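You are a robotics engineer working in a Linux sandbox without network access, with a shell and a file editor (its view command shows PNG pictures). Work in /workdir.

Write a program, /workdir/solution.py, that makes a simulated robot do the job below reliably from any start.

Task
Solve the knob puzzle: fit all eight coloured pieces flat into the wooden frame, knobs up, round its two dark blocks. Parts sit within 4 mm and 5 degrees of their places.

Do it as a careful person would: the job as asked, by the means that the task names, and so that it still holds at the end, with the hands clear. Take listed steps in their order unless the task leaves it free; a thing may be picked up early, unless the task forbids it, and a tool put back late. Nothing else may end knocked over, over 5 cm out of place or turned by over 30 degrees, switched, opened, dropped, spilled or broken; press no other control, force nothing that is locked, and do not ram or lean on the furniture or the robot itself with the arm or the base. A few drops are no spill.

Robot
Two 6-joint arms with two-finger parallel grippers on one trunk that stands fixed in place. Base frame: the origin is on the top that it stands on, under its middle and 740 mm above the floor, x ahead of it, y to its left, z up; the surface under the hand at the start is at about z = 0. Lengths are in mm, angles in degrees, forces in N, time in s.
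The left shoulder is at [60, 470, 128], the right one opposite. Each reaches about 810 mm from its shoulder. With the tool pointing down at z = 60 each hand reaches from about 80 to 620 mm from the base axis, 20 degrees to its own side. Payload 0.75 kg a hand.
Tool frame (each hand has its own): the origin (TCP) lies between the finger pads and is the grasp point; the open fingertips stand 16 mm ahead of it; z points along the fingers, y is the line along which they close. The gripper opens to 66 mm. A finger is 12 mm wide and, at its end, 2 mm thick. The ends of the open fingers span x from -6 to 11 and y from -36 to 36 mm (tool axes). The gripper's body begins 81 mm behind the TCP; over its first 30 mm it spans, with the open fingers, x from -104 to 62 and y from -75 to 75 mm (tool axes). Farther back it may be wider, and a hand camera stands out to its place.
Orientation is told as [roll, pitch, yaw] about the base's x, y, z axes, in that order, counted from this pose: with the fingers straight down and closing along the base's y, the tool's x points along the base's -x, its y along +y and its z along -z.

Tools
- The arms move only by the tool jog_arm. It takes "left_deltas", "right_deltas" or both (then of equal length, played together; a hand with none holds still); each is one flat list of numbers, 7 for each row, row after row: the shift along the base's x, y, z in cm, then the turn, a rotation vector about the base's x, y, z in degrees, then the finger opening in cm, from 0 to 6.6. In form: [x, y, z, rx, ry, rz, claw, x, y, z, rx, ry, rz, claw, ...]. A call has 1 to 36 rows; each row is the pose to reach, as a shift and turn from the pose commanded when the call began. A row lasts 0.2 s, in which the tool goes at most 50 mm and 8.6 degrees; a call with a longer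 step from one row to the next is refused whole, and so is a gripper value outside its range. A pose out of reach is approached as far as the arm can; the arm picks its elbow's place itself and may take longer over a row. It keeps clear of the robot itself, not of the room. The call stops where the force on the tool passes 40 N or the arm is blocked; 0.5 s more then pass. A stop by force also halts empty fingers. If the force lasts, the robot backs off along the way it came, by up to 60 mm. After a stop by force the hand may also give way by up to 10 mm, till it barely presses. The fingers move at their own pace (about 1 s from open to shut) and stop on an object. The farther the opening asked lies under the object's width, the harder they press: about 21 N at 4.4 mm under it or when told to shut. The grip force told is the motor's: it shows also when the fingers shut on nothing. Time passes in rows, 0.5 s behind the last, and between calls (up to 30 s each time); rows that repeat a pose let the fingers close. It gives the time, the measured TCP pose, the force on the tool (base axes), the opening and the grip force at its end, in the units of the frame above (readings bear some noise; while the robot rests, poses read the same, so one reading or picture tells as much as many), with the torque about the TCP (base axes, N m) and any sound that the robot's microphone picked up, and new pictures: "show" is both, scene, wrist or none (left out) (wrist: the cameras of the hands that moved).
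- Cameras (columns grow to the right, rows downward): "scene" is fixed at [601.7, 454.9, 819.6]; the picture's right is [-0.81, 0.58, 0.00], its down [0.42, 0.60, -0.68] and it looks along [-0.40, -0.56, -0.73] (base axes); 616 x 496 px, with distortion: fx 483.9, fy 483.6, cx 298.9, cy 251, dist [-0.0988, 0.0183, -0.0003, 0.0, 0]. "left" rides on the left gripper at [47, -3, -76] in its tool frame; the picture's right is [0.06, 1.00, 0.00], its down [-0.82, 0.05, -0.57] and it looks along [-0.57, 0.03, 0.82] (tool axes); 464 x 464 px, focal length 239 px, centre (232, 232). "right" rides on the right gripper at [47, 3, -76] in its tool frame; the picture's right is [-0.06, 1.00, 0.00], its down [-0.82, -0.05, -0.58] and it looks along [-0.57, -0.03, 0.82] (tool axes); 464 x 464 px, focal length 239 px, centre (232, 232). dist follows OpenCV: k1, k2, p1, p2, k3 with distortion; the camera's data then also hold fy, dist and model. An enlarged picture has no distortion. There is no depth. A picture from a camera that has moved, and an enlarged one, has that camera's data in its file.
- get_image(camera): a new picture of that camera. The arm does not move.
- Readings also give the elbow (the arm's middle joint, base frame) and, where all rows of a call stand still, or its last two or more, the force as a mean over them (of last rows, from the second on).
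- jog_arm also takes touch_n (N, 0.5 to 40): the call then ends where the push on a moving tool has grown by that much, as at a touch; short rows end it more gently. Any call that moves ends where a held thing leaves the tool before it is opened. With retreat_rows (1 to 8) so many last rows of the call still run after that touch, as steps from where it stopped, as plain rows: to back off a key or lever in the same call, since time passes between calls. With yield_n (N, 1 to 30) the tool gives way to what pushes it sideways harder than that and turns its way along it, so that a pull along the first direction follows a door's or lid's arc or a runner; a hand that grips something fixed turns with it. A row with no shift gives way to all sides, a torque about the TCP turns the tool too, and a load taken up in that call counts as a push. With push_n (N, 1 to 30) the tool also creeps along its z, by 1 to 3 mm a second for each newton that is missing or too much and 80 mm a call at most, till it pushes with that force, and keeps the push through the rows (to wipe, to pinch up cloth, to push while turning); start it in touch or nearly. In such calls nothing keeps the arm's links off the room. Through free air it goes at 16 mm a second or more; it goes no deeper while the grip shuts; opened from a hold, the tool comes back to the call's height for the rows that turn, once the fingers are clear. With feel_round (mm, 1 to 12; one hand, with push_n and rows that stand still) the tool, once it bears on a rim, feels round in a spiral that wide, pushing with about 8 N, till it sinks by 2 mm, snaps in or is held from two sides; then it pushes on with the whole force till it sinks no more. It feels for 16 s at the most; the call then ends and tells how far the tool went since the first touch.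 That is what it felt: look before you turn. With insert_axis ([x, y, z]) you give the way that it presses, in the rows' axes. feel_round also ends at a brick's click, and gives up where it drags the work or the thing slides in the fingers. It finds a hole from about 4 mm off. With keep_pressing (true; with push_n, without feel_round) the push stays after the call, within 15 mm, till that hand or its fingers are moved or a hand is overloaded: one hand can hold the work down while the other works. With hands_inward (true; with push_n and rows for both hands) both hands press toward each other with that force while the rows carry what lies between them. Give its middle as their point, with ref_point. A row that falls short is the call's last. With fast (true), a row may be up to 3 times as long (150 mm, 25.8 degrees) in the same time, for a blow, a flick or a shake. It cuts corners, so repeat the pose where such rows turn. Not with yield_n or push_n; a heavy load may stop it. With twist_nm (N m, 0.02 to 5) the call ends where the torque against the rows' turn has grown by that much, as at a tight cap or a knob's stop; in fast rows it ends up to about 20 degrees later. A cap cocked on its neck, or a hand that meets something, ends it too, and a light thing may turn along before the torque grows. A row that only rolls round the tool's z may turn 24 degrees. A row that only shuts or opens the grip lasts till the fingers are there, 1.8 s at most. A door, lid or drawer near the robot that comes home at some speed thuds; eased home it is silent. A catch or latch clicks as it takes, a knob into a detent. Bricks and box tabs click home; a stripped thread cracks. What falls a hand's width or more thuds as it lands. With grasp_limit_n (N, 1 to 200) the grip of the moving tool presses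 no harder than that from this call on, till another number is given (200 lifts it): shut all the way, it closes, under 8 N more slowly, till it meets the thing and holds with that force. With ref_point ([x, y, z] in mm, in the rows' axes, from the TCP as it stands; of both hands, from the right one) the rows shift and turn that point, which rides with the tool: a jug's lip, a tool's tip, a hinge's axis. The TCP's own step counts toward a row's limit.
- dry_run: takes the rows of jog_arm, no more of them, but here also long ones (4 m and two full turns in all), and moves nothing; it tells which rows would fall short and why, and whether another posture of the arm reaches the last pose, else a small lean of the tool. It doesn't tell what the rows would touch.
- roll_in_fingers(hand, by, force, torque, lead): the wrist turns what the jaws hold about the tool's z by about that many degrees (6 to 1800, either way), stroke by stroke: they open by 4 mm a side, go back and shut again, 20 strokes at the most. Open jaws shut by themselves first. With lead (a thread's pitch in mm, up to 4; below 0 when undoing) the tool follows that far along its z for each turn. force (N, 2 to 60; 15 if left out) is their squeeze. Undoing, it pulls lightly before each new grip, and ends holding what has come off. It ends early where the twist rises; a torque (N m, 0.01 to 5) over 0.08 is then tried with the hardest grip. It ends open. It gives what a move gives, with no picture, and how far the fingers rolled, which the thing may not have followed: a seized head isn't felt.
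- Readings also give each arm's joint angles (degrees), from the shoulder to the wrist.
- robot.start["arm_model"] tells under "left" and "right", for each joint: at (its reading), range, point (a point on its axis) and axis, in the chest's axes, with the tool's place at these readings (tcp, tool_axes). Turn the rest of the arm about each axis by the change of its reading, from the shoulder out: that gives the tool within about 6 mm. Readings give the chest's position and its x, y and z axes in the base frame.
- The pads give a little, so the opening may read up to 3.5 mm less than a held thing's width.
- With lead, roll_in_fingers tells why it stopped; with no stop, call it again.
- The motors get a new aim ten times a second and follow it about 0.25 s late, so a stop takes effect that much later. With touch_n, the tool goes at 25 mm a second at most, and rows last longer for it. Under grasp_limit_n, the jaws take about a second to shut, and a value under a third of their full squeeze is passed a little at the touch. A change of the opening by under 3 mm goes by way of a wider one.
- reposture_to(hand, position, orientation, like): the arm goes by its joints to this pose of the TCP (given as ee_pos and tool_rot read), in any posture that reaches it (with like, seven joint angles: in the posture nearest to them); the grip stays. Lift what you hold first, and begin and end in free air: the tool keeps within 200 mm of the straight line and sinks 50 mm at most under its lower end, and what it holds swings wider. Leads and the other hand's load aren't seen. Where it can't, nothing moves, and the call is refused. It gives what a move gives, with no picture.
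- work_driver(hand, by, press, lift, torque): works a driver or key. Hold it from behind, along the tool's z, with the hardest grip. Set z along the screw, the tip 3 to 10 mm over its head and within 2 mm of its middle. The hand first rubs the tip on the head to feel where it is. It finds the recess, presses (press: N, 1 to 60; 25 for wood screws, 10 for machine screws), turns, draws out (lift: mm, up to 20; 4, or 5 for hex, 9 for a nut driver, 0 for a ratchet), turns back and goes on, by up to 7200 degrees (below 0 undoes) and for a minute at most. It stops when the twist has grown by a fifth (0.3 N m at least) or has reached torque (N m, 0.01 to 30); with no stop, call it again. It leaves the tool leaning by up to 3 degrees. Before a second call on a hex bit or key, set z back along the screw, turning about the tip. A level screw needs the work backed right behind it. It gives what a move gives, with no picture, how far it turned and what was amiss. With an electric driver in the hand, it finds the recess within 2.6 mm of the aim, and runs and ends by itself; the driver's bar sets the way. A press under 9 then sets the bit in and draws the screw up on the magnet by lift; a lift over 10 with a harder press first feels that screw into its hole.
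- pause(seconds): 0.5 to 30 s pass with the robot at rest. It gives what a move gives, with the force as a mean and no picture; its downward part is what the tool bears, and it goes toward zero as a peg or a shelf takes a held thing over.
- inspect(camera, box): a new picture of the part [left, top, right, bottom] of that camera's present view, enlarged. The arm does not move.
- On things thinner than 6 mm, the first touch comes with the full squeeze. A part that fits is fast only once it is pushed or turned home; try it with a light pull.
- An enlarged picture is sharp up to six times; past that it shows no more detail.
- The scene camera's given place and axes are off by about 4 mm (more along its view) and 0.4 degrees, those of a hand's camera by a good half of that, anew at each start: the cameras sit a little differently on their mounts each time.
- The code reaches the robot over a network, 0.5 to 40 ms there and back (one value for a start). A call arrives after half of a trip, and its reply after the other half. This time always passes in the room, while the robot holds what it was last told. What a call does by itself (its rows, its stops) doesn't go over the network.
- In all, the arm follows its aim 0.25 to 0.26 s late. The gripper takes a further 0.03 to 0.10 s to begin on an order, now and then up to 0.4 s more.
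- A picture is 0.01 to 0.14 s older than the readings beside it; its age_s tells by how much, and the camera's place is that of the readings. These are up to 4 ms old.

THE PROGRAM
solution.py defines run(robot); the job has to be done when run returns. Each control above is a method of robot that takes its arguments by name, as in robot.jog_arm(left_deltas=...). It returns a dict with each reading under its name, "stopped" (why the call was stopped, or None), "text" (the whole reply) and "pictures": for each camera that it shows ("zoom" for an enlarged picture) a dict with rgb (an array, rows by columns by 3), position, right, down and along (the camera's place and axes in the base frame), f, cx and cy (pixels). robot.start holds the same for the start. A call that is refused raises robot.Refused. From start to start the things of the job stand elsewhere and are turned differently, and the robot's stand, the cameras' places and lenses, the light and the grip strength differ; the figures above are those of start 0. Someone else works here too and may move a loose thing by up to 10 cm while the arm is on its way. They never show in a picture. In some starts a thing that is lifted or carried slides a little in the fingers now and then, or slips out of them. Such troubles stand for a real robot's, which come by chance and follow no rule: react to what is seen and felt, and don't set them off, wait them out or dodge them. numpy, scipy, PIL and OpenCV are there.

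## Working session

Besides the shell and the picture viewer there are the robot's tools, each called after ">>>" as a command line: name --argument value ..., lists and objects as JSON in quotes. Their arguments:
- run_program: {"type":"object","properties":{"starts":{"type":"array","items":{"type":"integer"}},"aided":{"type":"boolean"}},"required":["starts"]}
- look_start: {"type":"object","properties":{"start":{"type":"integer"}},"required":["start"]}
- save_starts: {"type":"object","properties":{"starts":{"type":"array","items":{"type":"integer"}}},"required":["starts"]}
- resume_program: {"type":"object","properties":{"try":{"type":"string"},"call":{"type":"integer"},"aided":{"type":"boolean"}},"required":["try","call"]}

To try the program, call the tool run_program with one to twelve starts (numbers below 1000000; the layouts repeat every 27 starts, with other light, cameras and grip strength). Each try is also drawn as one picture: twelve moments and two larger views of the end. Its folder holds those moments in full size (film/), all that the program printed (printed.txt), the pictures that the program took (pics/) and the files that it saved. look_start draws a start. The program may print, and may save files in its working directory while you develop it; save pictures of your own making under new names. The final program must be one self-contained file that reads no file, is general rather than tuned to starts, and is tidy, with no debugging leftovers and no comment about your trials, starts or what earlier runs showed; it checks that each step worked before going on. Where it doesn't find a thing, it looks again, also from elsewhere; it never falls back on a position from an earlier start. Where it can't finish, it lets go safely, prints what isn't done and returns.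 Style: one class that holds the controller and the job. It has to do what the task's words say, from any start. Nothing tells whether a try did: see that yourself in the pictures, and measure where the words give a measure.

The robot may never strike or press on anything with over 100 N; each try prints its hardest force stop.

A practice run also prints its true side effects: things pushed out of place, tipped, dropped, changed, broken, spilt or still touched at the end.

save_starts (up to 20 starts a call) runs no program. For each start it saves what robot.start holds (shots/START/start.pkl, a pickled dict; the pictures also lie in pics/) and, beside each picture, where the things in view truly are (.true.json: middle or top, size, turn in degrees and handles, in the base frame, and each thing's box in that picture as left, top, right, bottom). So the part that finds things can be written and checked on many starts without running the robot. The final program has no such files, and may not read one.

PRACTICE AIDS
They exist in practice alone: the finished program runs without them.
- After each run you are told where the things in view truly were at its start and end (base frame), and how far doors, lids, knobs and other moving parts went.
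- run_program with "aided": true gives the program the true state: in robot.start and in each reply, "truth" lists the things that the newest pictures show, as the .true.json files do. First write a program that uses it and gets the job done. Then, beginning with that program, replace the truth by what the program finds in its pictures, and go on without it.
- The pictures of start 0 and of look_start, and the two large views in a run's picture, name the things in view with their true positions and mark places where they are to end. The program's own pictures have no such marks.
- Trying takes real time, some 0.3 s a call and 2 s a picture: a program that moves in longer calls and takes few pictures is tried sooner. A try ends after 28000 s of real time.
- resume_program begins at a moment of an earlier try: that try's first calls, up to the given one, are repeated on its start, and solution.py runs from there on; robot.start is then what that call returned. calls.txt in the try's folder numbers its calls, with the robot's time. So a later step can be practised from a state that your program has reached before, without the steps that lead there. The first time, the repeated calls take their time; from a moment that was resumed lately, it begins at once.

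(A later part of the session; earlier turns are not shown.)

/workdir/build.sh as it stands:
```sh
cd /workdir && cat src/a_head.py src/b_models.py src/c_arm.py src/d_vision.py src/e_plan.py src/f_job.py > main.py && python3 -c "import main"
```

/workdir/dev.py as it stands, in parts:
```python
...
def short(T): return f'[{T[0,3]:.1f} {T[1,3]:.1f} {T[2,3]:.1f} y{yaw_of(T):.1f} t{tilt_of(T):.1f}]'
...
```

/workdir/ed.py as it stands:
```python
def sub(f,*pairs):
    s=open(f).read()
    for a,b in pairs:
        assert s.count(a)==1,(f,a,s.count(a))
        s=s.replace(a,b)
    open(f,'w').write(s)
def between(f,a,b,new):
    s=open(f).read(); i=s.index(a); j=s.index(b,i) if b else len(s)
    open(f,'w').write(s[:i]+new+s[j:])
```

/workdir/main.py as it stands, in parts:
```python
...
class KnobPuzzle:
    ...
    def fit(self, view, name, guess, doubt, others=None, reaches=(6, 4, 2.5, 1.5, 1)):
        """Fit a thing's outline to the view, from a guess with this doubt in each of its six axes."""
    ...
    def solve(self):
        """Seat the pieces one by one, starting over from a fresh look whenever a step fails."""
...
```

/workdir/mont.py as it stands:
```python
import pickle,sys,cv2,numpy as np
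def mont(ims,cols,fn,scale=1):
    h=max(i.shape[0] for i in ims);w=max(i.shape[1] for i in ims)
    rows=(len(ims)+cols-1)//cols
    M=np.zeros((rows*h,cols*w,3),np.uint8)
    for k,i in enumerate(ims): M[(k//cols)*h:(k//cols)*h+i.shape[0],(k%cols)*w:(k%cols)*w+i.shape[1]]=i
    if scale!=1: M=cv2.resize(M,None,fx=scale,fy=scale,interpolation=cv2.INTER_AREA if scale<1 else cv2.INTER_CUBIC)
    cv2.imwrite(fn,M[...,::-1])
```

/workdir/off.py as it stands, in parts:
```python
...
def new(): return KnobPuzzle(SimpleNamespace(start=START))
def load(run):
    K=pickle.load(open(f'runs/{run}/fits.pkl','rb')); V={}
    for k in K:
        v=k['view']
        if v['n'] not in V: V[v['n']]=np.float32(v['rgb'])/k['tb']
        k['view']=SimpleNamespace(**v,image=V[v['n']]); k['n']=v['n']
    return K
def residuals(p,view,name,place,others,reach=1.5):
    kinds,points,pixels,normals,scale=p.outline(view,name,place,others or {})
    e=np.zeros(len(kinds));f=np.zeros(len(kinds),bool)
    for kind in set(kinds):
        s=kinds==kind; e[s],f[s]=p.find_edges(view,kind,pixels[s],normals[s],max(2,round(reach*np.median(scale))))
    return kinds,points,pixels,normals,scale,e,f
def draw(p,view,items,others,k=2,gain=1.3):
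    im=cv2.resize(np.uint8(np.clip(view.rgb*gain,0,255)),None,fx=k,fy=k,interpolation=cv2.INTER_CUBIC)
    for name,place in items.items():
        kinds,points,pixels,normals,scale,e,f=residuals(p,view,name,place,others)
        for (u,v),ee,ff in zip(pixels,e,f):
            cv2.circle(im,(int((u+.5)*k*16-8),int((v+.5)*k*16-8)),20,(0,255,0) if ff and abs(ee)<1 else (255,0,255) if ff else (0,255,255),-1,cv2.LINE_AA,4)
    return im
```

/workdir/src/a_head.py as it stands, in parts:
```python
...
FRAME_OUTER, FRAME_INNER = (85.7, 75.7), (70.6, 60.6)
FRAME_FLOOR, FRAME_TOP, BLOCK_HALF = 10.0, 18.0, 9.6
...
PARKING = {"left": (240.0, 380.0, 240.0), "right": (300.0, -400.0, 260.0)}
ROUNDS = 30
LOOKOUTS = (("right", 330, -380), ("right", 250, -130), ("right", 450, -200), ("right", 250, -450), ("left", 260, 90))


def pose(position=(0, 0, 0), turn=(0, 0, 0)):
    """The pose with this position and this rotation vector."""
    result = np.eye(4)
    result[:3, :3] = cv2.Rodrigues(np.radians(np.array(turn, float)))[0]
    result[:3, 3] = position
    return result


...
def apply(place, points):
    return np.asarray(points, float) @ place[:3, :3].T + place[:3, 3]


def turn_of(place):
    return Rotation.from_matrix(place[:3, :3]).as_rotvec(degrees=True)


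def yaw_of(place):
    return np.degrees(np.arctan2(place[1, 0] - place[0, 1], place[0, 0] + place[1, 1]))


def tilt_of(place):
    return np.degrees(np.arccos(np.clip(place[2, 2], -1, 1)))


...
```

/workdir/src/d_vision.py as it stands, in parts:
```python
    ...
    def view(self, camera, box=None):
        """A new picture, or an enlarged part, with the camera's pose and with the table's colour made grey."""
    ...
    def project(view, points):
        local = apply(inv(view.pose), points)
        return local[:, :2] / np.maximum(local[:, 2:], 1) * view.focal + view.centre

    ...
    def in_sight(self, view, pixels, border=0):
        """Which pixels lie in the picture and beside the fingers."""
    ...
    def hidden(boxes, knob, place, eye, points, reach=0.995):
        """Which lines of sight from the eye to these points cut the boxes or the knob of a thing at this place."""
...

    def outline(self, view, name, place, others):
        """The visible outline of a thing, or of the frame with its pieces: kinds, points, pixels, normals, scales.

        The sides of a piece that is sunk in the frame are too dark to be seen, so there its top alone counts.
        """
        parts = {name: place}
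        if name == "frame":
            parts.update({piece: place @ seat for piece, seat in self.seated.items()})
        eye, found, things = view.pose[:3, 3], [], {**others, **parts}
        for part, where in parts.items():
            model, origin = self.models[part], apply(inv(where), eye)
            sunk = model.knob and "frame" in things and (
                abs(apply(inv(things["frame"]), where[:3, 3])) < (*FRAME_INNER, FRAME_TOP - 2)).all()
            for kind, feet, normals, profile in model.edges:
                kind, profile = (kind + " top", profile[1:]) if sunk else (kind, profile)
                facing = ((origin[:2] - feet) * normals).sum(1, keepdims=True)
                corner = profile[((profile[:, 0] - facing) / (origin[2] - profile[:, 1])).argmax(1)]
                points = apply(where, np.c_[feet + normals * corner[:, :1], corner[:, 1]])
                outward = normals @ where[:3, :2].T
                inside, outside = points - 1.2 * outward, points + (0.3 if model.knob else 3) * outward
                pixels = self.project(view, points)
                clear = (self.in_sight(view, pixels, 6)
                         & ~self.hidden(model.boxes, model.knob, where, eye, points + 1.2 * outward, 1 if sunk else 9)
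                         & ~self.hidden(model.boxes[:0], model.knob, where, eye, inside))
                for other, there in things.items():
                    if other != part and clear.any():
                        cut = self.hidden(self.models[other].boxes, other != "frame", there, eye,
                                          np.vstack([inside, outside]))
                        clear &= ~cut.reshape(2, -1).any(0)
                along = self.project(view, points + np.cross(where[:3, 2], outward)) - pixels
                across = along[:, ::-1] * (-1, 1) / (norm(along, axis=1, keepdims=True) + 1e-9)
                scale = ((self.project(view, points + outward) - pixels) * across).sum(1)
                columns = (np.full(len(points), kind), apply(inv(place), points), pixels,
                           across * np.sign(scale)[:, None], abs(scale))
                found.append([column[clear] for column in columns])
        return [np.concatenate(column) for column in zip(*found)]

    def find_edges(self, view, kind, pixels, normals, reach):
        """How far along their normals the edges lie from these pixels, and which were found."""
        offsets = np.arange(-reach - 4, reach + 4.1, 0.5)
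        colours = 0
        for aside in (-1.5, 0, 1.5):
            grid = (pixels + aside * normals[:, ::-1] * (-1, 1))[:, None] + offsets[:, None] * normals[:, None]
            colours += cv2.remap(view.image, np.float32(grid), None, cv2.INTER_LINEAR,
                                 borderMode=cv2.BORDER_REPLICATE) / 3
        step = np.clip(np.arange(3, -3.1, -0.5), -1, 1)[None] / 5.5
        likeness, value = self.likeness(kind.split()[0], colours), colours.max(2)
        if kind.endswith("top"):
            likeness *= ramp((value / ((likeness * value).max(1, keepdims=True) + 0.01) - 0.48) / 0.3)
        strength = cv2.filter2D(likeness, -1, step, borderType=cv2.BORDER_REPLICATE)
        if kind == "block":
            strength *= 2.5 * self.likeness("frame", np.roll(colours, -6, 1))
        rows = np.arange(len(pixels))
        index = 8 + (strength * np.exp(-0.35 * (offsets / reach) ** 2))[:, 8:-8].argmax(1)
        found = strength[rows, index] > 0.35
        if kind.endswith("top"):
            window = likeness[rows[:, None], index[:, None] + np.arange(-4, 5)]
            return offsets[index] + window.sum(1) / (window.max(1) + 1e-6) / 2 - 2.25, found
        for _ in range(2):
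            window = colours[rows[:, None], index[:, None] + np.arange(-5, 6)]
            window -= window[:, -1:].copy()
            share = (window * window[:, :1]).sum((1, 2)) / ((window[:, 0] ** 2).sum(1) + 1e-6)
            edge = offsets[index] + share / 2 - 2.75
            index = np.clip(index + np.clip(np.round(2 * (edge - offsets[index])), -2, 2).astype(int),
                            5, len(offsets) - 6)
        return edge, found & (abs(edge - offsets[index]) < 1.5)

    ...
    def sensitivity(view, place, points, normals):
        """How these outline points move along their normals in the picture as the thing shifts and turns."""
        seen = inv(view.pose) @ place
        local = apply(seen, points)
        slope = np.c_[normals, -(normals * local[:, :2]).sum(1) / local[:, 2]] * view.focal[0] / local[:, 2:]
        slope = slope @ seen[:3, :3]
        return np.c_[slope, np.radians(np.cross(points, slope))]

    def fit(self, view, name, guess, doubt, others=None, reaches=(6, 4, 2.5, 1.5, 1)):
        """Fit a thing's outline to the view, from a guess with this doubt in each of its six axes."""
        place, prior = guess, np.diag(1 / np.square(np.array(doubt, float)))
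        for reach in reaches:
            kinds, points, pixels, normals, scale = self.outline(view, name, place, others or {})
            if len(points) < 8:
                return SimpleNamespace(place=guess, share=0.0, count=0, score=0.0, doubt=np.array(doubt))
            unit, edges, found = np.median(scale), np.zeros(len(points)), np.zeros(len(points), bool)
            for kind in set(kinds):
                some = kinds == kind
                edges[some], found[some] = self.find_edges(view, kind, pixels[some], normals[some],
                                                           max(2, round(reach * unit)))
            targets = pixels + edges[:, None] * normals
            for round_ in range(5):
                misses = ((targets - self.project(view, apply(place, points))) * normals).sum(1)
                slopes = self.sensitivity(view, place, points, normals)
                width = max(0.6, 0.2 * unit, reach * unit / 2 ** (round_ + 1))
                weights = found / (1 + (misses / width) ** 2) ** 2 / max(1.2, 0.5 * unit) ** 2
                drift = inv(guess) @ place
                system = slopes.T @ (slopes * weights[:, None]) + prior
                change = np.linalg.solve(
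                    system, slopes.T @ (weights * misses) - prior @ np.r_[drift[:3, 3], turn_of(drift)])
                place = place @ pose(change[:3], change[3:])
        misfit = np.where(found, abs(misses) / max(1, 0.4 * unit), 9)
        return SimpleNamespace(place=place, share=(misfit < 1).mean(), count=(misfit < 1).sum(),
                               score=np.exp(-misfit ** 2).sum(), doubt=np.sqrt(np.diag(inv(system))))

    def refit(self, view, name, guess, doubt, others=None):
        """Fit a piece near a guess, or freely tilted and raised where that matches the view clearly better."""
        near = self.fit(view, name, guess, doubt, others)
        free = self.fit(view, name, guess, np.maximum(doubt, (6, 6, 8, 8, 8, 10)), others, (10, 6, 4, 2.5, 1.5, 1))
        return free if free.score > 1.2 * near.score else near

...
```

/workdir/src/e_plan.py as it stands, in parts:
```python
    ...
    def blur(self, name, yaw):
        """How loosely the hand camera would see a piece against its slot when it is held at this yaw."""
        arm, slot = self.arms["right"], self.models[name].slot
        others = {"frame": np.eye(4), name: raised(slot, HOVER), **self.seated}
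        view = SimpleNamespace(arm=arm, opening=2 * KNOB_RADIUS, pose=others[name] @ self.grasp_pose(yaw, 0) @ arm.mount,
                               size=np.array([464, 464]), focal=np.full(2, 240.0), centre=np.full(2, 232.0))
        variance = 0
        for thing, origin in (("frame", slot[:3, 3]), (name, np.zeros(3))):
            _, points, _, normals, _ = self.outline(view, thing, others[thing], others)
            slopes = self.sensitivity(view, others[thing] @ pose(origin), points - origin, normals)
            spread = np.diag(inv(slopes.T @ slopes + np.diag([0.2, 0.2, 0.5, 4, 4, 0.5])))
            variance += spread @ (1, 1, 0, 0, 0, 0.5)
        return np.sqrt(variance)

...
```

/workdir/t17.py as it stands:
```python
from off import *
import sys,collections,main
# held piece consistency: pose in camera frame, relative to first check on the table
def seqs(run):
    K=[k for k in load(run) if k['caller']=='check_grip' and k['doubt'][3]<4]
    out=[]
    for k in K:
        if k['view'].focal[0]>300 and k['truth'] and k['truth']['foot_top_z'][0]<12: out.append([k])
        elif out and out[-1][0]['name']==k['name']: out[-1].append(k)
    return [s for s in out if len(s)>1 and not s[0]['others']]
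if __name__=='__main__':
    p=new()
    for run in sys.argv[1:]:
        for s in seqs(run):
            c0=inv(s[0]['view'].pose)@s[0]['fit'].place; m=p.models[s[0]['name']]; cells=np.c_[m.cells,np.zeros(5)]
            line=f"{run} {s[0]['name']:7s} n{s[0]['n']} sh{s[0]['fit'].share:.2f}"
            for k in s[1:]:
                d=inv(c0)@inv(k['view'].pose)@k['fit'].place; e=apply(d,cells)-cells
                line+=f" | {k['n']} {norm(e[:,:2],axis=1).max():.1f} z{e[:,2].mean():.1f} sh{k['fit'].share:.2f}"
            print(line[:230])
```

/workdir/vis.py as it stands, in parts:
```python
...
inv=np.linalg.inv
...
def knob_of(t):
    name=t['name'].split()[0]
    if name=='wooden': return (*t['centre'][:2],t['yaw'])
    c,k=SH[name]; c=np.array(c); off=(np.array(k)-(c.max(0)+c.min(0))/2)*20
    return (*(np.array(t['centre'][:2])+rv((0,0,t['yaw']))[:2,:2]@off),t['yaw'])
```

```bash
cd /workdir && cat > t18.py <<'EOF'
from t17 import *
p=new(); ims=[]; cache={}
for spec in sys.argv[1:]:
    run,n=spec.split(':'); run='019_start'+run
    if run not in cache: cache={run:seqs(run)}
    s=[s for s in cache[run] if any(k['n']==int(n) for k in s)][0]; k=[k for k in s if k['n']==int(n)][0]
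    v=k['view']; name=k['name']; place=v.pose@inv(s[0]['view'].pose)@s[0]['fit'].place
    im=cv2.resize(np.uint8(np.clip(v.rgb*1.3,0,255)),None,fx=4,fy=4,interpolation=cv2.INTER_CUBIC)
    kinds,points,pixels,normals,scale,e,f=residuals(p,v,name,place,{})
    for (u,w),ee,ff in zip(pixels,e,f): cv2.circle(im,(int((u+.5)*64-8),int((w+.5)*64-8)),20,(0,255,0) if ff and abs(ee)<1 else (255,0,255) if ff else (0,255,255),-1,cv2.LINE_AA,4)
    px=p.project(v,apply(place,np.c_[p.models[name].cells,np.full(5,6)]))*4; c=(px.min(0)+px.max(0))/2; r=int(max(np.ptp(px,axis=0))/2*1.1+150); im=cv2.getRectSubPix(im,(2*r,2*r),tuple(map(float,c)))
    ims.append(cv2.resize(im,(620,620),interpolation=cv2.INTER_AREA))
mont(ims,2,'pics/m.png')
EOF
python3 t18.py 26:211 2:211 10:339 11:256
```

```text
(no output)
```

View /workdir/pics/m.png

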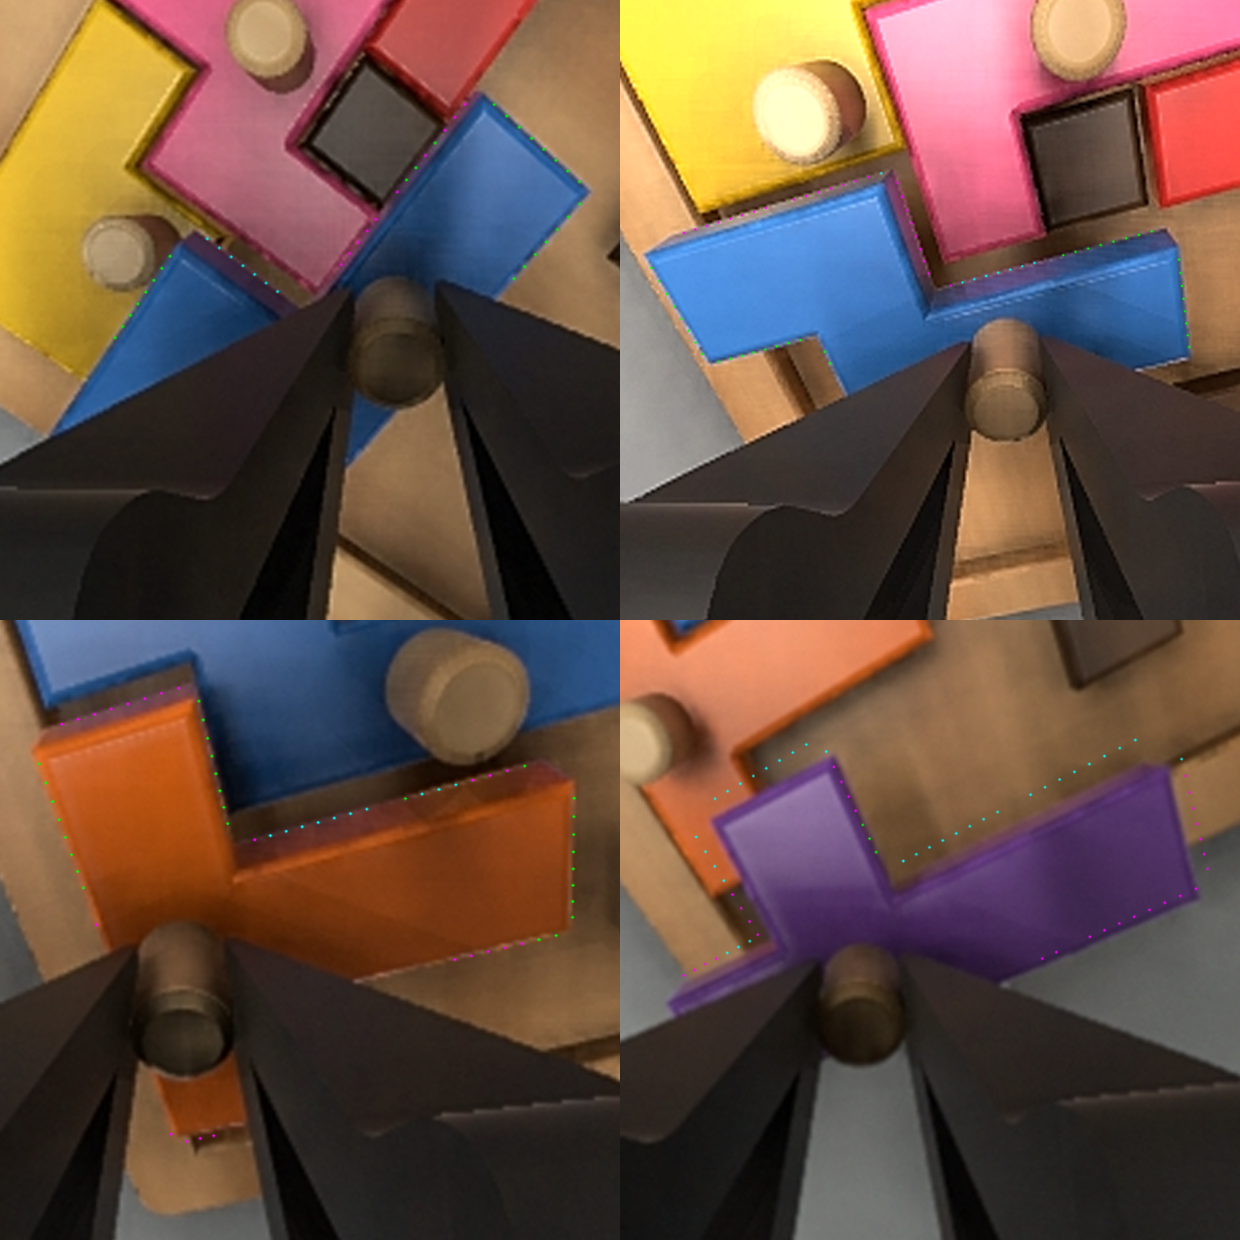

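```bash
cd /workdir && python3 - <<'EOF'
from ed import *
between('src/d_vision.py','    def outline(self','    def find_edges(self','''    def outline(self, view, name, place, others):
        """The visible outline of a thing, or of the frame with its pieces: kinds, points, normals, pixels per mm.

        The near sides of a piece mirror what stands by, so each point comes twice: on the whole body's outline
        and on its top's. The sides of a piece that is sunk in the frame are too dark, and its top alone counts.
        """
        parts = {name: place}
        if name == "frame":
            parts.update({piece: place @ seat for piece, seat in self.seated.items()})
        eye, found, things = view.pose[:3, 3], [], {**others, **parts}
        for part, where in parts.items():
            model, origin = self.models[part], apply(inv(where), eye)
            sunk = model.knob and "frame" in things and (
                abs(apply(inv(things["frame"]), where[:3, 3])) < (*FRAME_INNER, FRAME_TOP - 2)).all()
            for kind, feet, normals, profile in model.edges:
                facing = ((origin[:2] - feet) * normals).sum(1, keepdims=True)
                bulge = (profile[:, 0] - facing) / (origin[2] - profile[:, 1])
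                corners = (profile[first + bulge[:, first:].argmax(1)] for first in (int(sunk), int(model.knob)))
                points, tops = (apply(where, np.c_[feet + normals * at[:, :1], at[:, 1]]) for at in corners)
                outward = normals @ where[:3, :2].T
                inside, outside = points - 1.2 * outward, points + (0.3 if model.knob else 3) * outward
                pixels = self.project(view, points)
                clear = (self.in_sight(view, pixels, 6)
                         & ~self.hidden(model.boxes, model.knob, where, eye, points + 1.2 * outward, 1 if sunk else 9)
                         & ~self.hidden(model.boxes[:0], model.knob, where, eye, inside))
                for other, there in things.items():
                    if other != part and clear.any():
                        cut = self.hidden(self.models[other].boxes, other != "frame", there, eye,
                                          np.vstack([inside, outside]))
                        clear &= ~cut.reshape(2, -1).any(0)
                along = self.project(view, points + np.cross(where[:3, 2], outward)) - pixels
                across = along[:, ::-1] * (-1, 1) / (norm(along, axis=1, keepdims=True) + 1e-9)
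                scale = ((self.project(view, points + outward) - pixels) * across).sum(1)
                columns = (np.full(len(points), kind + " top" * sunk), apply(inv(place), np.stack([points, tops], 1)),
                           across * np.sign(scale)[:, None], abs(scale))
                found.append([column[clear] for column in columns])
        return [np.concatenate(column) for column in zip(*found)]

''')
sub('src/d_vision.py',
('''        """How far along their normals the edges lie from these pixels, and which were found."""''',
 '''        """How far along their normals the edges lie from these pixels; infinitely far where there is none."""'''),
('''            return offsets[index] + window.sum(1) / (window.max(1) + 1e-6) / 2 - 2.25, found''',
 '''            return np.where(found, offsets[index] + window.sum(1) / (window.max(1) + 1e-6) / 2 - 2.25, np.inf)'''),
('''        return edge, found & (abs(edge - offsets[index]) < 1.5)''',
 '''        return np.where(found & (abs(edge - offsets[index]) < 1.5), edge, np.inf)'''),
('''            kinds, points, pixels, normals, scale = self.outline(view, name, place, others or {})
            if len(points) < 8:''','''            kinds, pairs, normals, scale = self.outline(view, name, place, others or {})
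            if len(pairs) < 8:'''),
('''            unit, edges, found = np.median(scale), np.zeros(len(points)), np.zeros(len(points), bool)
            for kind in set(kinds):
                some = kinds == kind
                edges[some], found[some] = self.find_edges(view, kind, pixels[some], normals[some],
                                                           max(2, round(reach * unit)))
            targets = pixels + edges[:, None] * normals
''','''            unit, edges, rows = np.median(scale), np.full((len(pairs), 2), np.inf), np.arange(len(pairs))
            twofold = (norm(pairs[:, 0] - pairs[:, 1], axis=1) > 1) & (reach <= PAIR_REACH)
            for kind in set(kinds):
                for column, some in enumerate((kinds == kind, (kinds == kind) & twofold)):
                    if some.any():
                        edges[some, column] = self.find_edges(view, kind, self.project(view, apply(place, pairs[some, column])),
                                                              normals[some], max(2, round(reach * unit)))
            choice = (abs(edges) * (1, PAIR_GAIN) + (0, PAIR_BIAS * unit)).argmin(1)
            points, found = pairs[rows, choice], np.isfinite(edges[rows, choice])
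            targets = self.project(view, apply(place, points)) + np.where(found, edges[rows, choice], 0)[:, None] * normals
'''))
sub('src/e_plan.py',('''            _, points, _, normals, _ = self.outline(view, thing, others[thing], others)
            slopes = self.sensitivity(view, others[thing] @ pose(origin), points - origin, normals)''','''            _, pairs, normals, _ = self.outline(view, thing, others[thing], others)
            slopes = self.sensitivity(view, others[thing] @ pose(origin), pairs[:, 0] - origin, normals)'''))
sub('src/a_head.py',('ROUNDS = 30\n','ROUNDS = 30\nPAIR_REACH, PAIR_GAIN, PAIR_BIAS = 99, 1, 0.2\n'))
between('off.py','def residuals','def draw','''def residuals(p,view,name,place,others,reach=1.5):
    kinds,pairs,normals,scale=p.outline(view,name,place,others or {})
    E=np.zeros((len(kinds),2))
    for kind in set(kinds):
        s=kinds==kind
        for c in (0,1): E[s,c]=p.find_edges(view,kind,p.project(view,apply(place,pairs[s,c])),normals[s],max(2,round(reach*np.median(scale))))
    c=abs(E).argmin(1); r=np.arange(len(c)); e=E[r,c]; f=np.isfinite(e); points=pairs[r,c]
    return kinds,points,p.project(view,apply(place,points)),normals,scale,np.where(f,e,0),f
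''')
EOF
sh build.sh && cat > t19.py <<'EOF'
from t17 import *
p=new(); S=[]
for run in (3,2,10,11,21,26): S+=[(run,s) for s in seqs(f'019_start{run}')]
pickle.dump(S,open('/tmp/held.pkl','wb'))
EOF
python3 t19.py; cat > t20.py <<'EOF'
from t17 import *
p=new(); S=pickle.load(open('/tmp/held.pkl','rb'))
res={}
for cfg in eval(sys.argv[1]):
    main.PAIR_REACH,main.PAIR_GAIN,main.PAIR_BIAS=cfg; R=[]
    for run,s in S:
        name=s[0]['name']; m=p.models[name]; cells=np.c_[m.cells,np.zeros(5)]
        g=inv(s[0]['view'].pose)@s[0]['guess']; last=None; line=f'{run} {name:7s}'
        for k in s:
            v=k['view']; f=p.refit(v,name,v.pose@g,k['doubt']); g=inv(v.pose)@f.place
            if last is not None:
                e=apply(inv(last)@g,cells)-cells; R.append((norm(e[:,:2],axis=1).max(),abs(e[:,2].mean()),f.share))
                line+=f" | {k['n']} {R[-1][0]:.1f} z{e[:,2].mean():.1f} sh{f.share:.2f}"
            else: line+=f' sh{f.share:.2f}'
            last=g
        res.setdefault((run,s[0]['n']),[]).append((line,max(r[0] for r in R[-len(s)+1:])))
    R=np.array(R); print(cfg,len(R),np.percentile(R[:,0],[50,75,85,90,95]),np.percentile(R[:,1],[50,75,90,95]),np.percentile(R[:,2],[0,2,10,50]))
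if len(sys.argv)>2:
    for ls in res.values():
        if max(l[1] for l in ls)>.7:
            for l in ls[-int(sys.argv[2]):]: print(l[0])
EOF
python3 t20.py "[(0,1,0),(2.5,1,.2),(99,1,.5),(99,1,.2),(99,1,0)]" 1
```

```text
(0, 1, 0) 174 [0.19 0.35 0.49 0.91 1.64] [0.09 0.18 0.35 0.64] [0.56 0.67 0.78 0.91]
(2.5, 1, 0.2) 174 [0.18 0.33 0.46 0.65 1.1 ] [0.09 0.17 0.34 0.57] [0.76 0.83 0.86 0.97]
(99, 1, 0.5) 174 [0.18 0.3  0.44 0.71 1.13] [0.08 0.19 0.35 0.64] [0.7  0.82 0.86 0.95]
(99, 1, 0.2) 174 [0.16 0.27 0.38 0.51 0.88] [0.09 0.17 0.27 0.4 ] [0.77 0.81 0.87 0.98]
(99, 1, 0) 174 [0.16 0.28 0.38 0.6  0.89] [0.09 0.17 0.27 0.34] [0.79 0.83 0.89 0.98]
3 purple  sh1.00 | 286 0.7 z-0.2 sh0.91 | 290 0.1 z-0.1 sh1.00 | 294 0.2 z0.2 sh1.00 | 304 0.1 z0.3 sh0.98 | 314 0.2 z-0.1 sh1.00
3 green   sh1.00 | 595 0.1 z0.2 sh1.00 | 598 0.1 z0.2 sh0.80 | 602 0.2 z-0.0 sh1.00
2 blue    sh1.00 | 205 0.1 z0.1 sh0.94 | 208 0.0 z0.1 sh0.94 | 211 0.1 z-0.1 sh0.98
2 orange  sh0.95 | 256 0.4 z0.2 sh1.00 | 259 0.2 z-0.1 sh1.00 | 262 0.1 z-0.1 sh0.98
2 purple  sh0.98 | 691 0.9 z-0.3 sh0.85 | 694 0.8 z0.3 sh0.96 | 697 0.1 z0.2 sh1.00
10 pink    sh1.00 | 107 0.4 z-0.1 sh1.00 | 111 0.1 z0.1 sh1.00 | 115 0.2 z-0.2 sh0.95 | 122 0.6 z-0.1 sh1.00 | 131 0.7 z0.0 sh0.89 | 161 0.3 z0.1 sh0.89
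10 yellow  sh1.00 | 210 0.7 z-0.0 sh1.00 | 214 0.0 z-0.0 sh1.00 | 229 0.3 z0.1 sh1.00
10 blue    sh0.94 | 282 0.6 z-0.6 sh0.95 | 286 0.1 z-0.1 sh0.95 | 289 0.2 z0.0 sh1.00
10 orange  sh0.95 | 333 0.4 z-0.3 sh0.92 | 336 0.3 z-0.3 sh0.89 | 339 0.1 z0.1 sh0.93
10 green   sh0.84 | 452 0.8 z-0.1 sh1.00 | 456 0.3 z-0.2 sh1.00 | 459 0.2 z-0.1 sh1.00
10 white   sh0.93 | 547 0.2 z-0.0 sh0.93 | 551 0.1 z-0.0 sh0.99 | 554 0.1 z-0.0 sh0.94 | 563 0.8 z0.9 sh0.93
11 purple  sh0.98 | 256 4.7 z-4.1 sh0.92 | 260 0.3 z-0.1 sh0.98 | 264 0.1 z-0.0 sh0.98 | 274 1.7 z-0.2 sh0.89
11 green   sh1.00 | 557 1.1 z-0.2 sh0.79 | 561 1.6 z0.4 sh0.98 | 565 0.2 z0.1 sh1.00
21 red     sh0.95 | 46 1.5 z-0.7 sh0.85 | 50 0.3 z-0.3 sh0.85 | 53 0.2 z-0.1 sh0.97
21 yellow  sh0.96 | 149 0.9 z0.0 sh0.98 | 152 0.0 z-0.1 sh0.98 | 155 0.1 z0.0 sh1.00
21 orange  sh1.00 | 251 0.2 z-0.2 sh0.98 | 254 0.1 z-0.0 sh0.98 | 258 0.2 z-0.2 sh0.98
21 purple  sh1.00 | 305 1.9 z-0.0 sh1.00 | 308 0.3 z0.1 sh1.00 | 311 0.1 z0.2 sh0.98
21 white   sh0.95 | 552 0.3 z-0.3 sh1.00 | 555 0.1 z-0.0 sh1.00 | 558 0.2 z0.0 sh1.00 | 567 0.3 z0.2 sh1.00
26 red     sh1.00 | 45 2.1 z0.0 sh1.00 | 48 0.1 z0.0 sh1.00 | 51 0.0 z-0.0 sh1.00 | 60 0.2 z0.1 sh1.00
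26 pink    sh0.98 | 106 0.8 z-0.3 sh0.96 | 109 0.1 z-0.3 sh1.00 | 112 0.3 z0.1 sh1.00
26 blue    sh1.00 | 208 0.2 z-0.4 sh0.98 | 211 0.1 z0.1 sh1.00 | 214 0.1 z0.0 sh1.00
26 green   sh1.00 | 534 2.0 z-0.6 sh0.95 | 538 0.1 z-0.2 sh0.97 | 541 0.1 z-0.1 sh1.00
```

```bash
cd /workdir && cat > t21.py <<'EOF'
from off import *
import sys,collections,main
p=new(); S=[]
for run in (3,2,10,11,21,26):
    K=load(f'019_start{run}')
    S+=[k for k in K if k['caller'] in('pick','locate') and k['name']!='frame' and not k['others'] and k['doubt'][3]<4 and k['fit'].share>.6 and k['truth']][::2]
base={}
for cfg in [(0,1,0),(99,1,.1),(99,1,.3)]:
    main.PAIR_REACH,main.PAIR_GAIN,main.PAIR_BIAS=cfg; R=collections.defaultdict(list)
    for i,k in enumerate(S):
        v,n=k['view'],k['name']; f=p.fit(v,n,k['guess'],k['doubt']); base.setdefault(i,f)
        d=inv(base[i].place)@f.place
        R[k['caller'],v.camera=='scene'].append((f.share,f.score/base[i].score,norm(d[:2,3]),abs(d[2,3]),abs(yaw_of(d))))
    for c in R: print(cfg,c,len(R[c]),'share,ratio,dxy,dz,dyaw',*np.percentile(R[c],[0,10,50,90,100],axis=0).T)
EOF
python3 t21.py
```

```text
(0, 1, 0) ('locate', True) 64 share,ratio,dxy,dz,dyaw [0.6  0.66 0.96 1.   1.  ] [1. 1. 1. 1. 1.] [0. 0. 0. 0. 0.] [0. 0. 0. 0. 0.] [0. 0. 0. 0. 0.]
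(0, 1, 0) ('pick', False) 54 share,ratio,dxy,dz,dyaw [0.67 0.85 0.99 1.   1.  ] [1. 1. 1. 1. 1.] [0. 0. 0. 0. 0.] [0. 0. 0. 0. 0.] [0. 0. 0. 0. 0.]
(0, 1, 0) ('locate', False) 35 share,ratio,dxy,dz,dyaw [0.6  0.62 0.8  0.99 1.  ] [1. 1. 1. 1. 1.] [0. 0. 0. 0. 0.] [0. 0. 0. 0. 0.] [0. 0. 0. 0. 0.]
(99, 1, 0.1) ('locate', True) 64 share,ratio,dxy,dz,dyaw [0.61 0.65 0.96 1.   1.  ] [0.95 1.   1.   1.03 1.13] [0.   0.   0.   0.07 0.56] [0.   0.   0.   0.04 0.19] [0.   0.   0.   0.06 0.58]
(99, 1, 0.1) ('pick', False) 54 share,ratio,dxy,dz,dyaw [0.7  0.94 1.   1.   1.  ] [0.74 1.   1.   1.11 1.41] [0.   0.   0.01 0.36 4.28] [0.   0.   0.01 0.5  2.02] [0.   0.   0.01 0.28 1.22]
(99, 1, 0.1) ('locate', False) 35 share,ratio,dxy,dz,dyaw [0.57 0.62 0.98 1.   1.  ] [0.95 1.   1.05 1.29 1.5 ] [0.   0.   0.1  1.   2.87] [0.   0.   0.15 2.52 4.16] [0.   0.   0.07 0.77 2.22]
(99, 1, 0.3) ('locate', True) 64 share,ratio,dxy,dz,dyaw [0.61 0.65 0.96 1.   1.  ] [0.95 1.   1.   1.02 1.09] [0.   0.   0.   0.05 0.62] [0.   0.   0.   0.02 0.08] [0.   0.   0.   0.03 1.39]
(99, 1, 0.3) ('pick', False) 54 share,ratio,dxy,dz,dyaw [0.7  0.91 1.   1.   1.  ] [0.74 1.   1.   1.09 1.41] [0.   0.   0.   0.11 4.28] [0.   0.   0.   0.18 2.  ] [0.   0.   0.   0.11 1.21]
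(99, 1, 0.3) ('locate', False) 35 share,ratio,dxy,dz,dyaw [0.57 0.62 0.95 1.   1.  ] [0.95 1.   1.03 1.26 1.49] [0.   0.   0.04 0.44 2.86] [0.   0.   0.04 2.01 4.13] [0.   0.   0.05 0.4  1.37]
```

```bash
cd /workdir && cat >> t21.py <<'EOF'
main.PAIR_REACH,main.PAIR_GAIN,main.PAIR_BIAS=(99,1,.2)
from vis import knob_of
for i,k in enumerate(S):
    v,n=k['view'],k['name']; f=p.fit(v,n,k['guess'],k['doubt']); b=base[i]; d=inv(b.place)@f.place
    if norm(d[:3,3])>.9: print(k['caller'],k['n'],n,short(k['guess']),'old',short(b.place),round(b.share,2),round(b.score),'new',short(f.place),round(f.share,2),round(f.score),np.array(knob_of(k['truth'])))
EOF
sed -i 's/for cfg in \[(0,1,0),(99,1,.1),(99,1,.3)\]/for cfg in [(0,1,0)]/' t21.py; python3 t21.py
```

```text
(0, 1, 0) ('locate', True) 64 share,ratio,dxy,dz,dyaw [0.6  0.66 0.96 1.   1.  ] [1. 1. 1. 1. 1.] [0. 0. 0. 0. 0.] [0. 0. 0. 0. 0.] [0. 0. 0. 0. 0.]
(0, 1, 0) ('pick', False) 54 share,ratio,dxy,dz,dyaw [0.67 0.85 0.99 1.   1.  ] [1. 1. 1. 1. 1.] [0. 0. 0. 0. 0.] [0. 0. 0. 0. 0.] [0. 0. 0. 0. 0.]
(0, 1, 0) ('locate', False) 35 share,ratio,dxy,dz,dyaw [0.6  0.62 0.8  0.99 1.  ] [1. 1. 1. 1. 1.] [0. 0. 0. 0. 0.] [0. 0. 0. 0. 0.] [0. 0. 0. 0. 0.]
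locate 239 orange [393.1 -94.5 0.0 y120.0 t0.0] old [393.2 -94.4 1.4 y118.9 t0.1] 0.75 64 new [393.3 -94.0 2.4 y119.1 t0.1] 1.0 84 [395.51 -93.7  119.  ]
locate 743 white [296.0 7.3 0.0 y-120.0 t0.0] old [294.8 8.5 -1.2 y-118.3 t0.1] 0.64 46 new [293.5 6.0 2.3 y-116.9 t0.2] 0.82 68 [ 299.08    6.82 -117.  ]
locate 29 red [251.7 6.9 0.0 y-40.0 t0.0] old [250.3 6.9 6.1 y-39.9 t0.2] 0.76 61 new [249.5 6.7 8.0 y-39.1 t0.0] 0.94 73 [234.57  -6.66 -40.  ]
locate 366 purple [198.5 -400.3 0.0 y96.0 t0.0] old [196.7 -400.5 -10.8 y93.2 t0.0] 0.65 53 new [196.6 -400.9 -6.7 y94.1 t0.1] 0.57 51 [ 204.33 -381.28   86.  ]
pick 437 green [255.6 -162.2 4.2 y50.5 t0.0] old [252.6 -166.0 1.9 y51.4 t0.3] 1.0 69 new [255.3 -162.7 2.6 y51.5 t0.1] 0.7 51 [ 237.14 -173.75   46.  ]
pick 186 orange [221.6 -323.2 0.3 y108.1 t0.0] old [222.5 -322.9 -0.5 y107.7 t0.1] 0.82 67 new [221.5 -323.4 1.5 y108.0 t0.1] 0.94 72 [ 220.98 -320.18  108.  ]
locate 237 purple [366.6 -226.0 0.0 y-24.0 t0.0] old [366.6 -224.2 -5.0 y-27.2 t0.0] 0.62 53 new [367.0 -225.3 -2.1 y-26.3 t0.0] 0.97 77 [ 366.63 -221.55  -27.  ]
pick 509 green [593.0 23.4 1.9 y-174.2 t0.0] old [593.1 22.9 1.4 y-174.4 t0.6] 0.97 71 new [592.4 23.3 3.5 y-174.5 t0.8] 0.97 68 [ 595.86   26.71 -173.  ]
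locate 493 white [630.9 -51.0 0.0 y-104.0 t0.0] old [631.9 -51.7 -2.5 y-104.0 t0.0] 0.82 66 new [630.7 -51.7 -0.3 y-104.7 t0.2] 1.0 83 [ 627.84  -44.59 -104.  ]
pick 541 white [423.6 -83.1 3.4 y-57.1 t0.0] old [423.8 -83.0 4.7 y-58.4 t0.0] 0.68 40 new [423.8 -83.0 3.1 y-57.2 t0.1] 0.89 52 [422.11 -79.23 -57.  ]
locate 327 purple [428.5 -406.0 0.0 y-160.0 t0.0] old [428.2 -404.7 0.1 y-157.1 t0.1] 0.76 58 new [428.8 -404.5 1.6 y-159.4 t0.1] 0.72 60 [ 429.02 -404.53 -158.  ]
locate 518 green [359.8 66.2 0.0 y-56.0 t0.0] old [361.6 61.6 10.1 y-55.8 t0.1] 0.82 70 new [360.6 63.2 6.0 y-55.9 t0.1] 0.8 68 [358.3   63.12 -56.  ]
```

```bash
cd /workdir && python3 - <<'EOF'
from ed import *
between('src/d_vision.py','    def fit(self','    def refit(self','''    def match_edges(self, view, name, place, others, reach):
        """Pair a thing's outline with edges within reach: points, pixels, normals, which were found, pixels per mm."""
        kinds, pairs, normals, scale = self.outline(view, name, place, others)
        unit, rows = np.median(np.r_[scale, 1]), np.arange(len(pairs))
        pixels = self.project(view, apply(place, pairs.reshape(-1, 3))).reshape(-1, 2, 2)
        edges, twofold = np.full((len(pairs), 2), np.inf), norm(pairs[:, 0] - pairs[:, 1], axis=1) > 1
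        for kind in set(kinds):
            for column, some in enumerate((kinds == kind, (kinds == kind) & twofold)):
                if some.any():
                    edges[some, column] = self.find_edges(view, kind, pixels[some, column], normals[some],
                                                          max(2, round(reach * unit)))
        choice = rows, (abs(edges) + (0, 0.2 * unit)).argmin(1)
        found = np.isfinite(edges[choice])
        return pairs[choice], pixels[choice] + np.where(found, edges[choice], 0)[:, None] * normals, normals, found, unit

    def converge(self, view, name, place, guess, doubt, others, reaches):
        """Draw a thing's outline from this place onto the view's edges, and rate the match."""
        prior = np.diag(1 / np.square(np.array(doubt, float)))
        for reach in reaches:
            points, targets, normals, found, unit = self.match_edges(view, name, place, others, reach)
            if len(points) < 8:
                return SimpleNamespace(place=guess, share=0.0, count=0, score=0.0, doubt=np.array(doubt))
            for round_ in range(5):
                misses = ((targets - self.project(view, apply(place, points))) * normals).sum(1)
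                slopes = self.sensitivity(view, place, points, normals)
                width = max(0.6, 0.2 * unit, reach * unit / 2 ** (round_ + 1))
                weights = found / (1 + (misses / width) ** 2) ** 2 / max(1.2, 0.5 * unit) ** 2
                drift = inv(guess) @ place
                system = slopes.T @ (slopes * weights[:, None]) + prior
                change = np.linalg.solve(
                    system, slopes.T @ (weights * misses) - prior @ np.r_[drift[:3, 3], turn_of(drift)])
                place = place @ pose(change[:3], change[3:])
        misfit = np.where(found, abs(misses) / max(1, 0.4 * unit), 9)
        return SimpleNamespace(place=place, share=(misfit < 1).mean(), count=(misfit < 1).sum(),
                               score=np.exp(-misfit ** 2).sum(), doubt=np.sqrt(np.diag(inv(system))))

    def fit(self, view, name, guess, doubt, others=None, reaches=(6, 4, 2.5, 1.5, 1)):
        """Fit a thing's outline to the view, from a guess with this doubt in each of its six axes."""
        fits = []
        for x, y in ((0, 0), (1, 0), (-1, 0), (0, 1), (0, -1)):
            start = guess @ pose(0.7 * reaches[0] * np.array([x, y, 0]))
            fits.append(self.converge(view, name, start, guess, doubt, others or {}, reaches))
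            if fits[-1].share > 0.9:
                break
        return max(fits, key=lambda fit: fit.share * fit.score)

''')
sub('src/a_head.py',('PAIR_REACH, PAIR_GAIN, PAIR_BIAS = 99, 1, 0.2\n',''))
EOF
sh build.sh; python3 t21.py; python3 t20.py "[(0,0,0)]"
cat > t22.py <<'EOF'
from off import *
import sys,time
p=new()
for run in (3,2,10,11,21,26):
    K=[k for k in load(f'019_start{run}') if k['caller']=='line_up']
    for k in K:
        v=k['view']; (name,held),=k['others'].items(); h=held[2,3]-10
        tool=v.pose@inv(v.arm.mount); lean=180-tilt_of(tool)
        if h<42 and lean<15: continue
        p.seated=k['seated']; t=time.time()
        f=p.fit(v,'frame',k['guess'],(8,8,5,2,2,3),k['others'],(9,6,4,2.5,1.5,1)); d=inv(k['guess'])@f.place
        if lean>5 or f.share<.8 or tilt_of(f.place)>.7: print(run,k['n'],name,f'h{h:.0f} lean{lean:.0f} old sh{k["fit"].share:.2f} n{k["fit"].count} new sh{f.share:.2f} n{f.count}',short(d),f.doubt,f'{time.time()-t:.1f}s')
EOF
python3 t22.py
```

```text
(0, 1, 0) ('locate', True) 64 share,ratio,dxy,dz,dyaw [0.61 0.66 0.96 1.   1.  ] [1. 1. 1. 1. 1.] [0. 0. 0. 0. 0.] [0. 0. 0. 0. 0.] [0. 0. 0. 0. 0.]
(0, 1, 0) ('pick', False) 54 share,ratio,dxy,dz,dyaw [0.91 0.94 1.   1.   1.  ] [1. 1. 1. 1. 1.] [0. 0. 0. 0. 0.] [0. 0. 0. 0. 0.] [0. 0. 0. 0. 0.]
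(0, 1, 0) ('locate', False) 35 share,ratio,dxy,dz,dyaw [0.6  0.62 0.96 1.   1.  ] [1. 1. 1. 1. 1.] [0. 0. 0. 0. 0.] [0. 0. 0. 0. 0.] [0. 0. 0. 0. 0.]
(0, 0, 0) 174 [0.17 0.27 0.43 0.64 0.95] [0.09 0.18 0.33 0.41] [0.55 0.83 0.89 0.98]Traceback (most recent call last):
  File "/workdir/t22.py", line 11, in <module>
    f=p.fit(v,'frame',k['guess'],(8,8,5,2,2,3),k['others'],(9,6,4,2.5,1.5,1)); d=inv(k['guess'])@f.place
  File "/workdir/main.py", line 645, in fit
    fits.append(self.converge(view, name, start, guess, doubt, others or {}, reaches))
                ~~~~~~~~~~~~~^^^^^^^^^^^^^^^^^^^^^^^^^^^^^^^^^^^^^^^^^^^^^^^^^^^^^^^^
  File "/workdir/main.py", line 623, in converge
    points, targets, normals, found, unit = self.match_edges(view, name, place, others, reach)
                                            ~~~~~~~~~~~~~~~~^^^^^^^^^^^^^^^^^^^^^^^^^^^^^^^^^^
  File "/workdir/main.py", line 606, in match_edges
    kinds, pairs, normals, scale = self.outline(view, name, place, others)
                                   ~~~~~~~~~~~~^^^^^^^^^^^^^^^^^^^^^^^^^^^
  File "/workdir/main.py", line 560, in outline
    columns = (np.full(len(points), kind + " top" * sunk), apply(inv(place), np.stack([points, tops], 1)),
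                                           ~~~~~~~^~~~~~
TypeError: can't multiply sequence by non-int of type 'numpy.bool'
```

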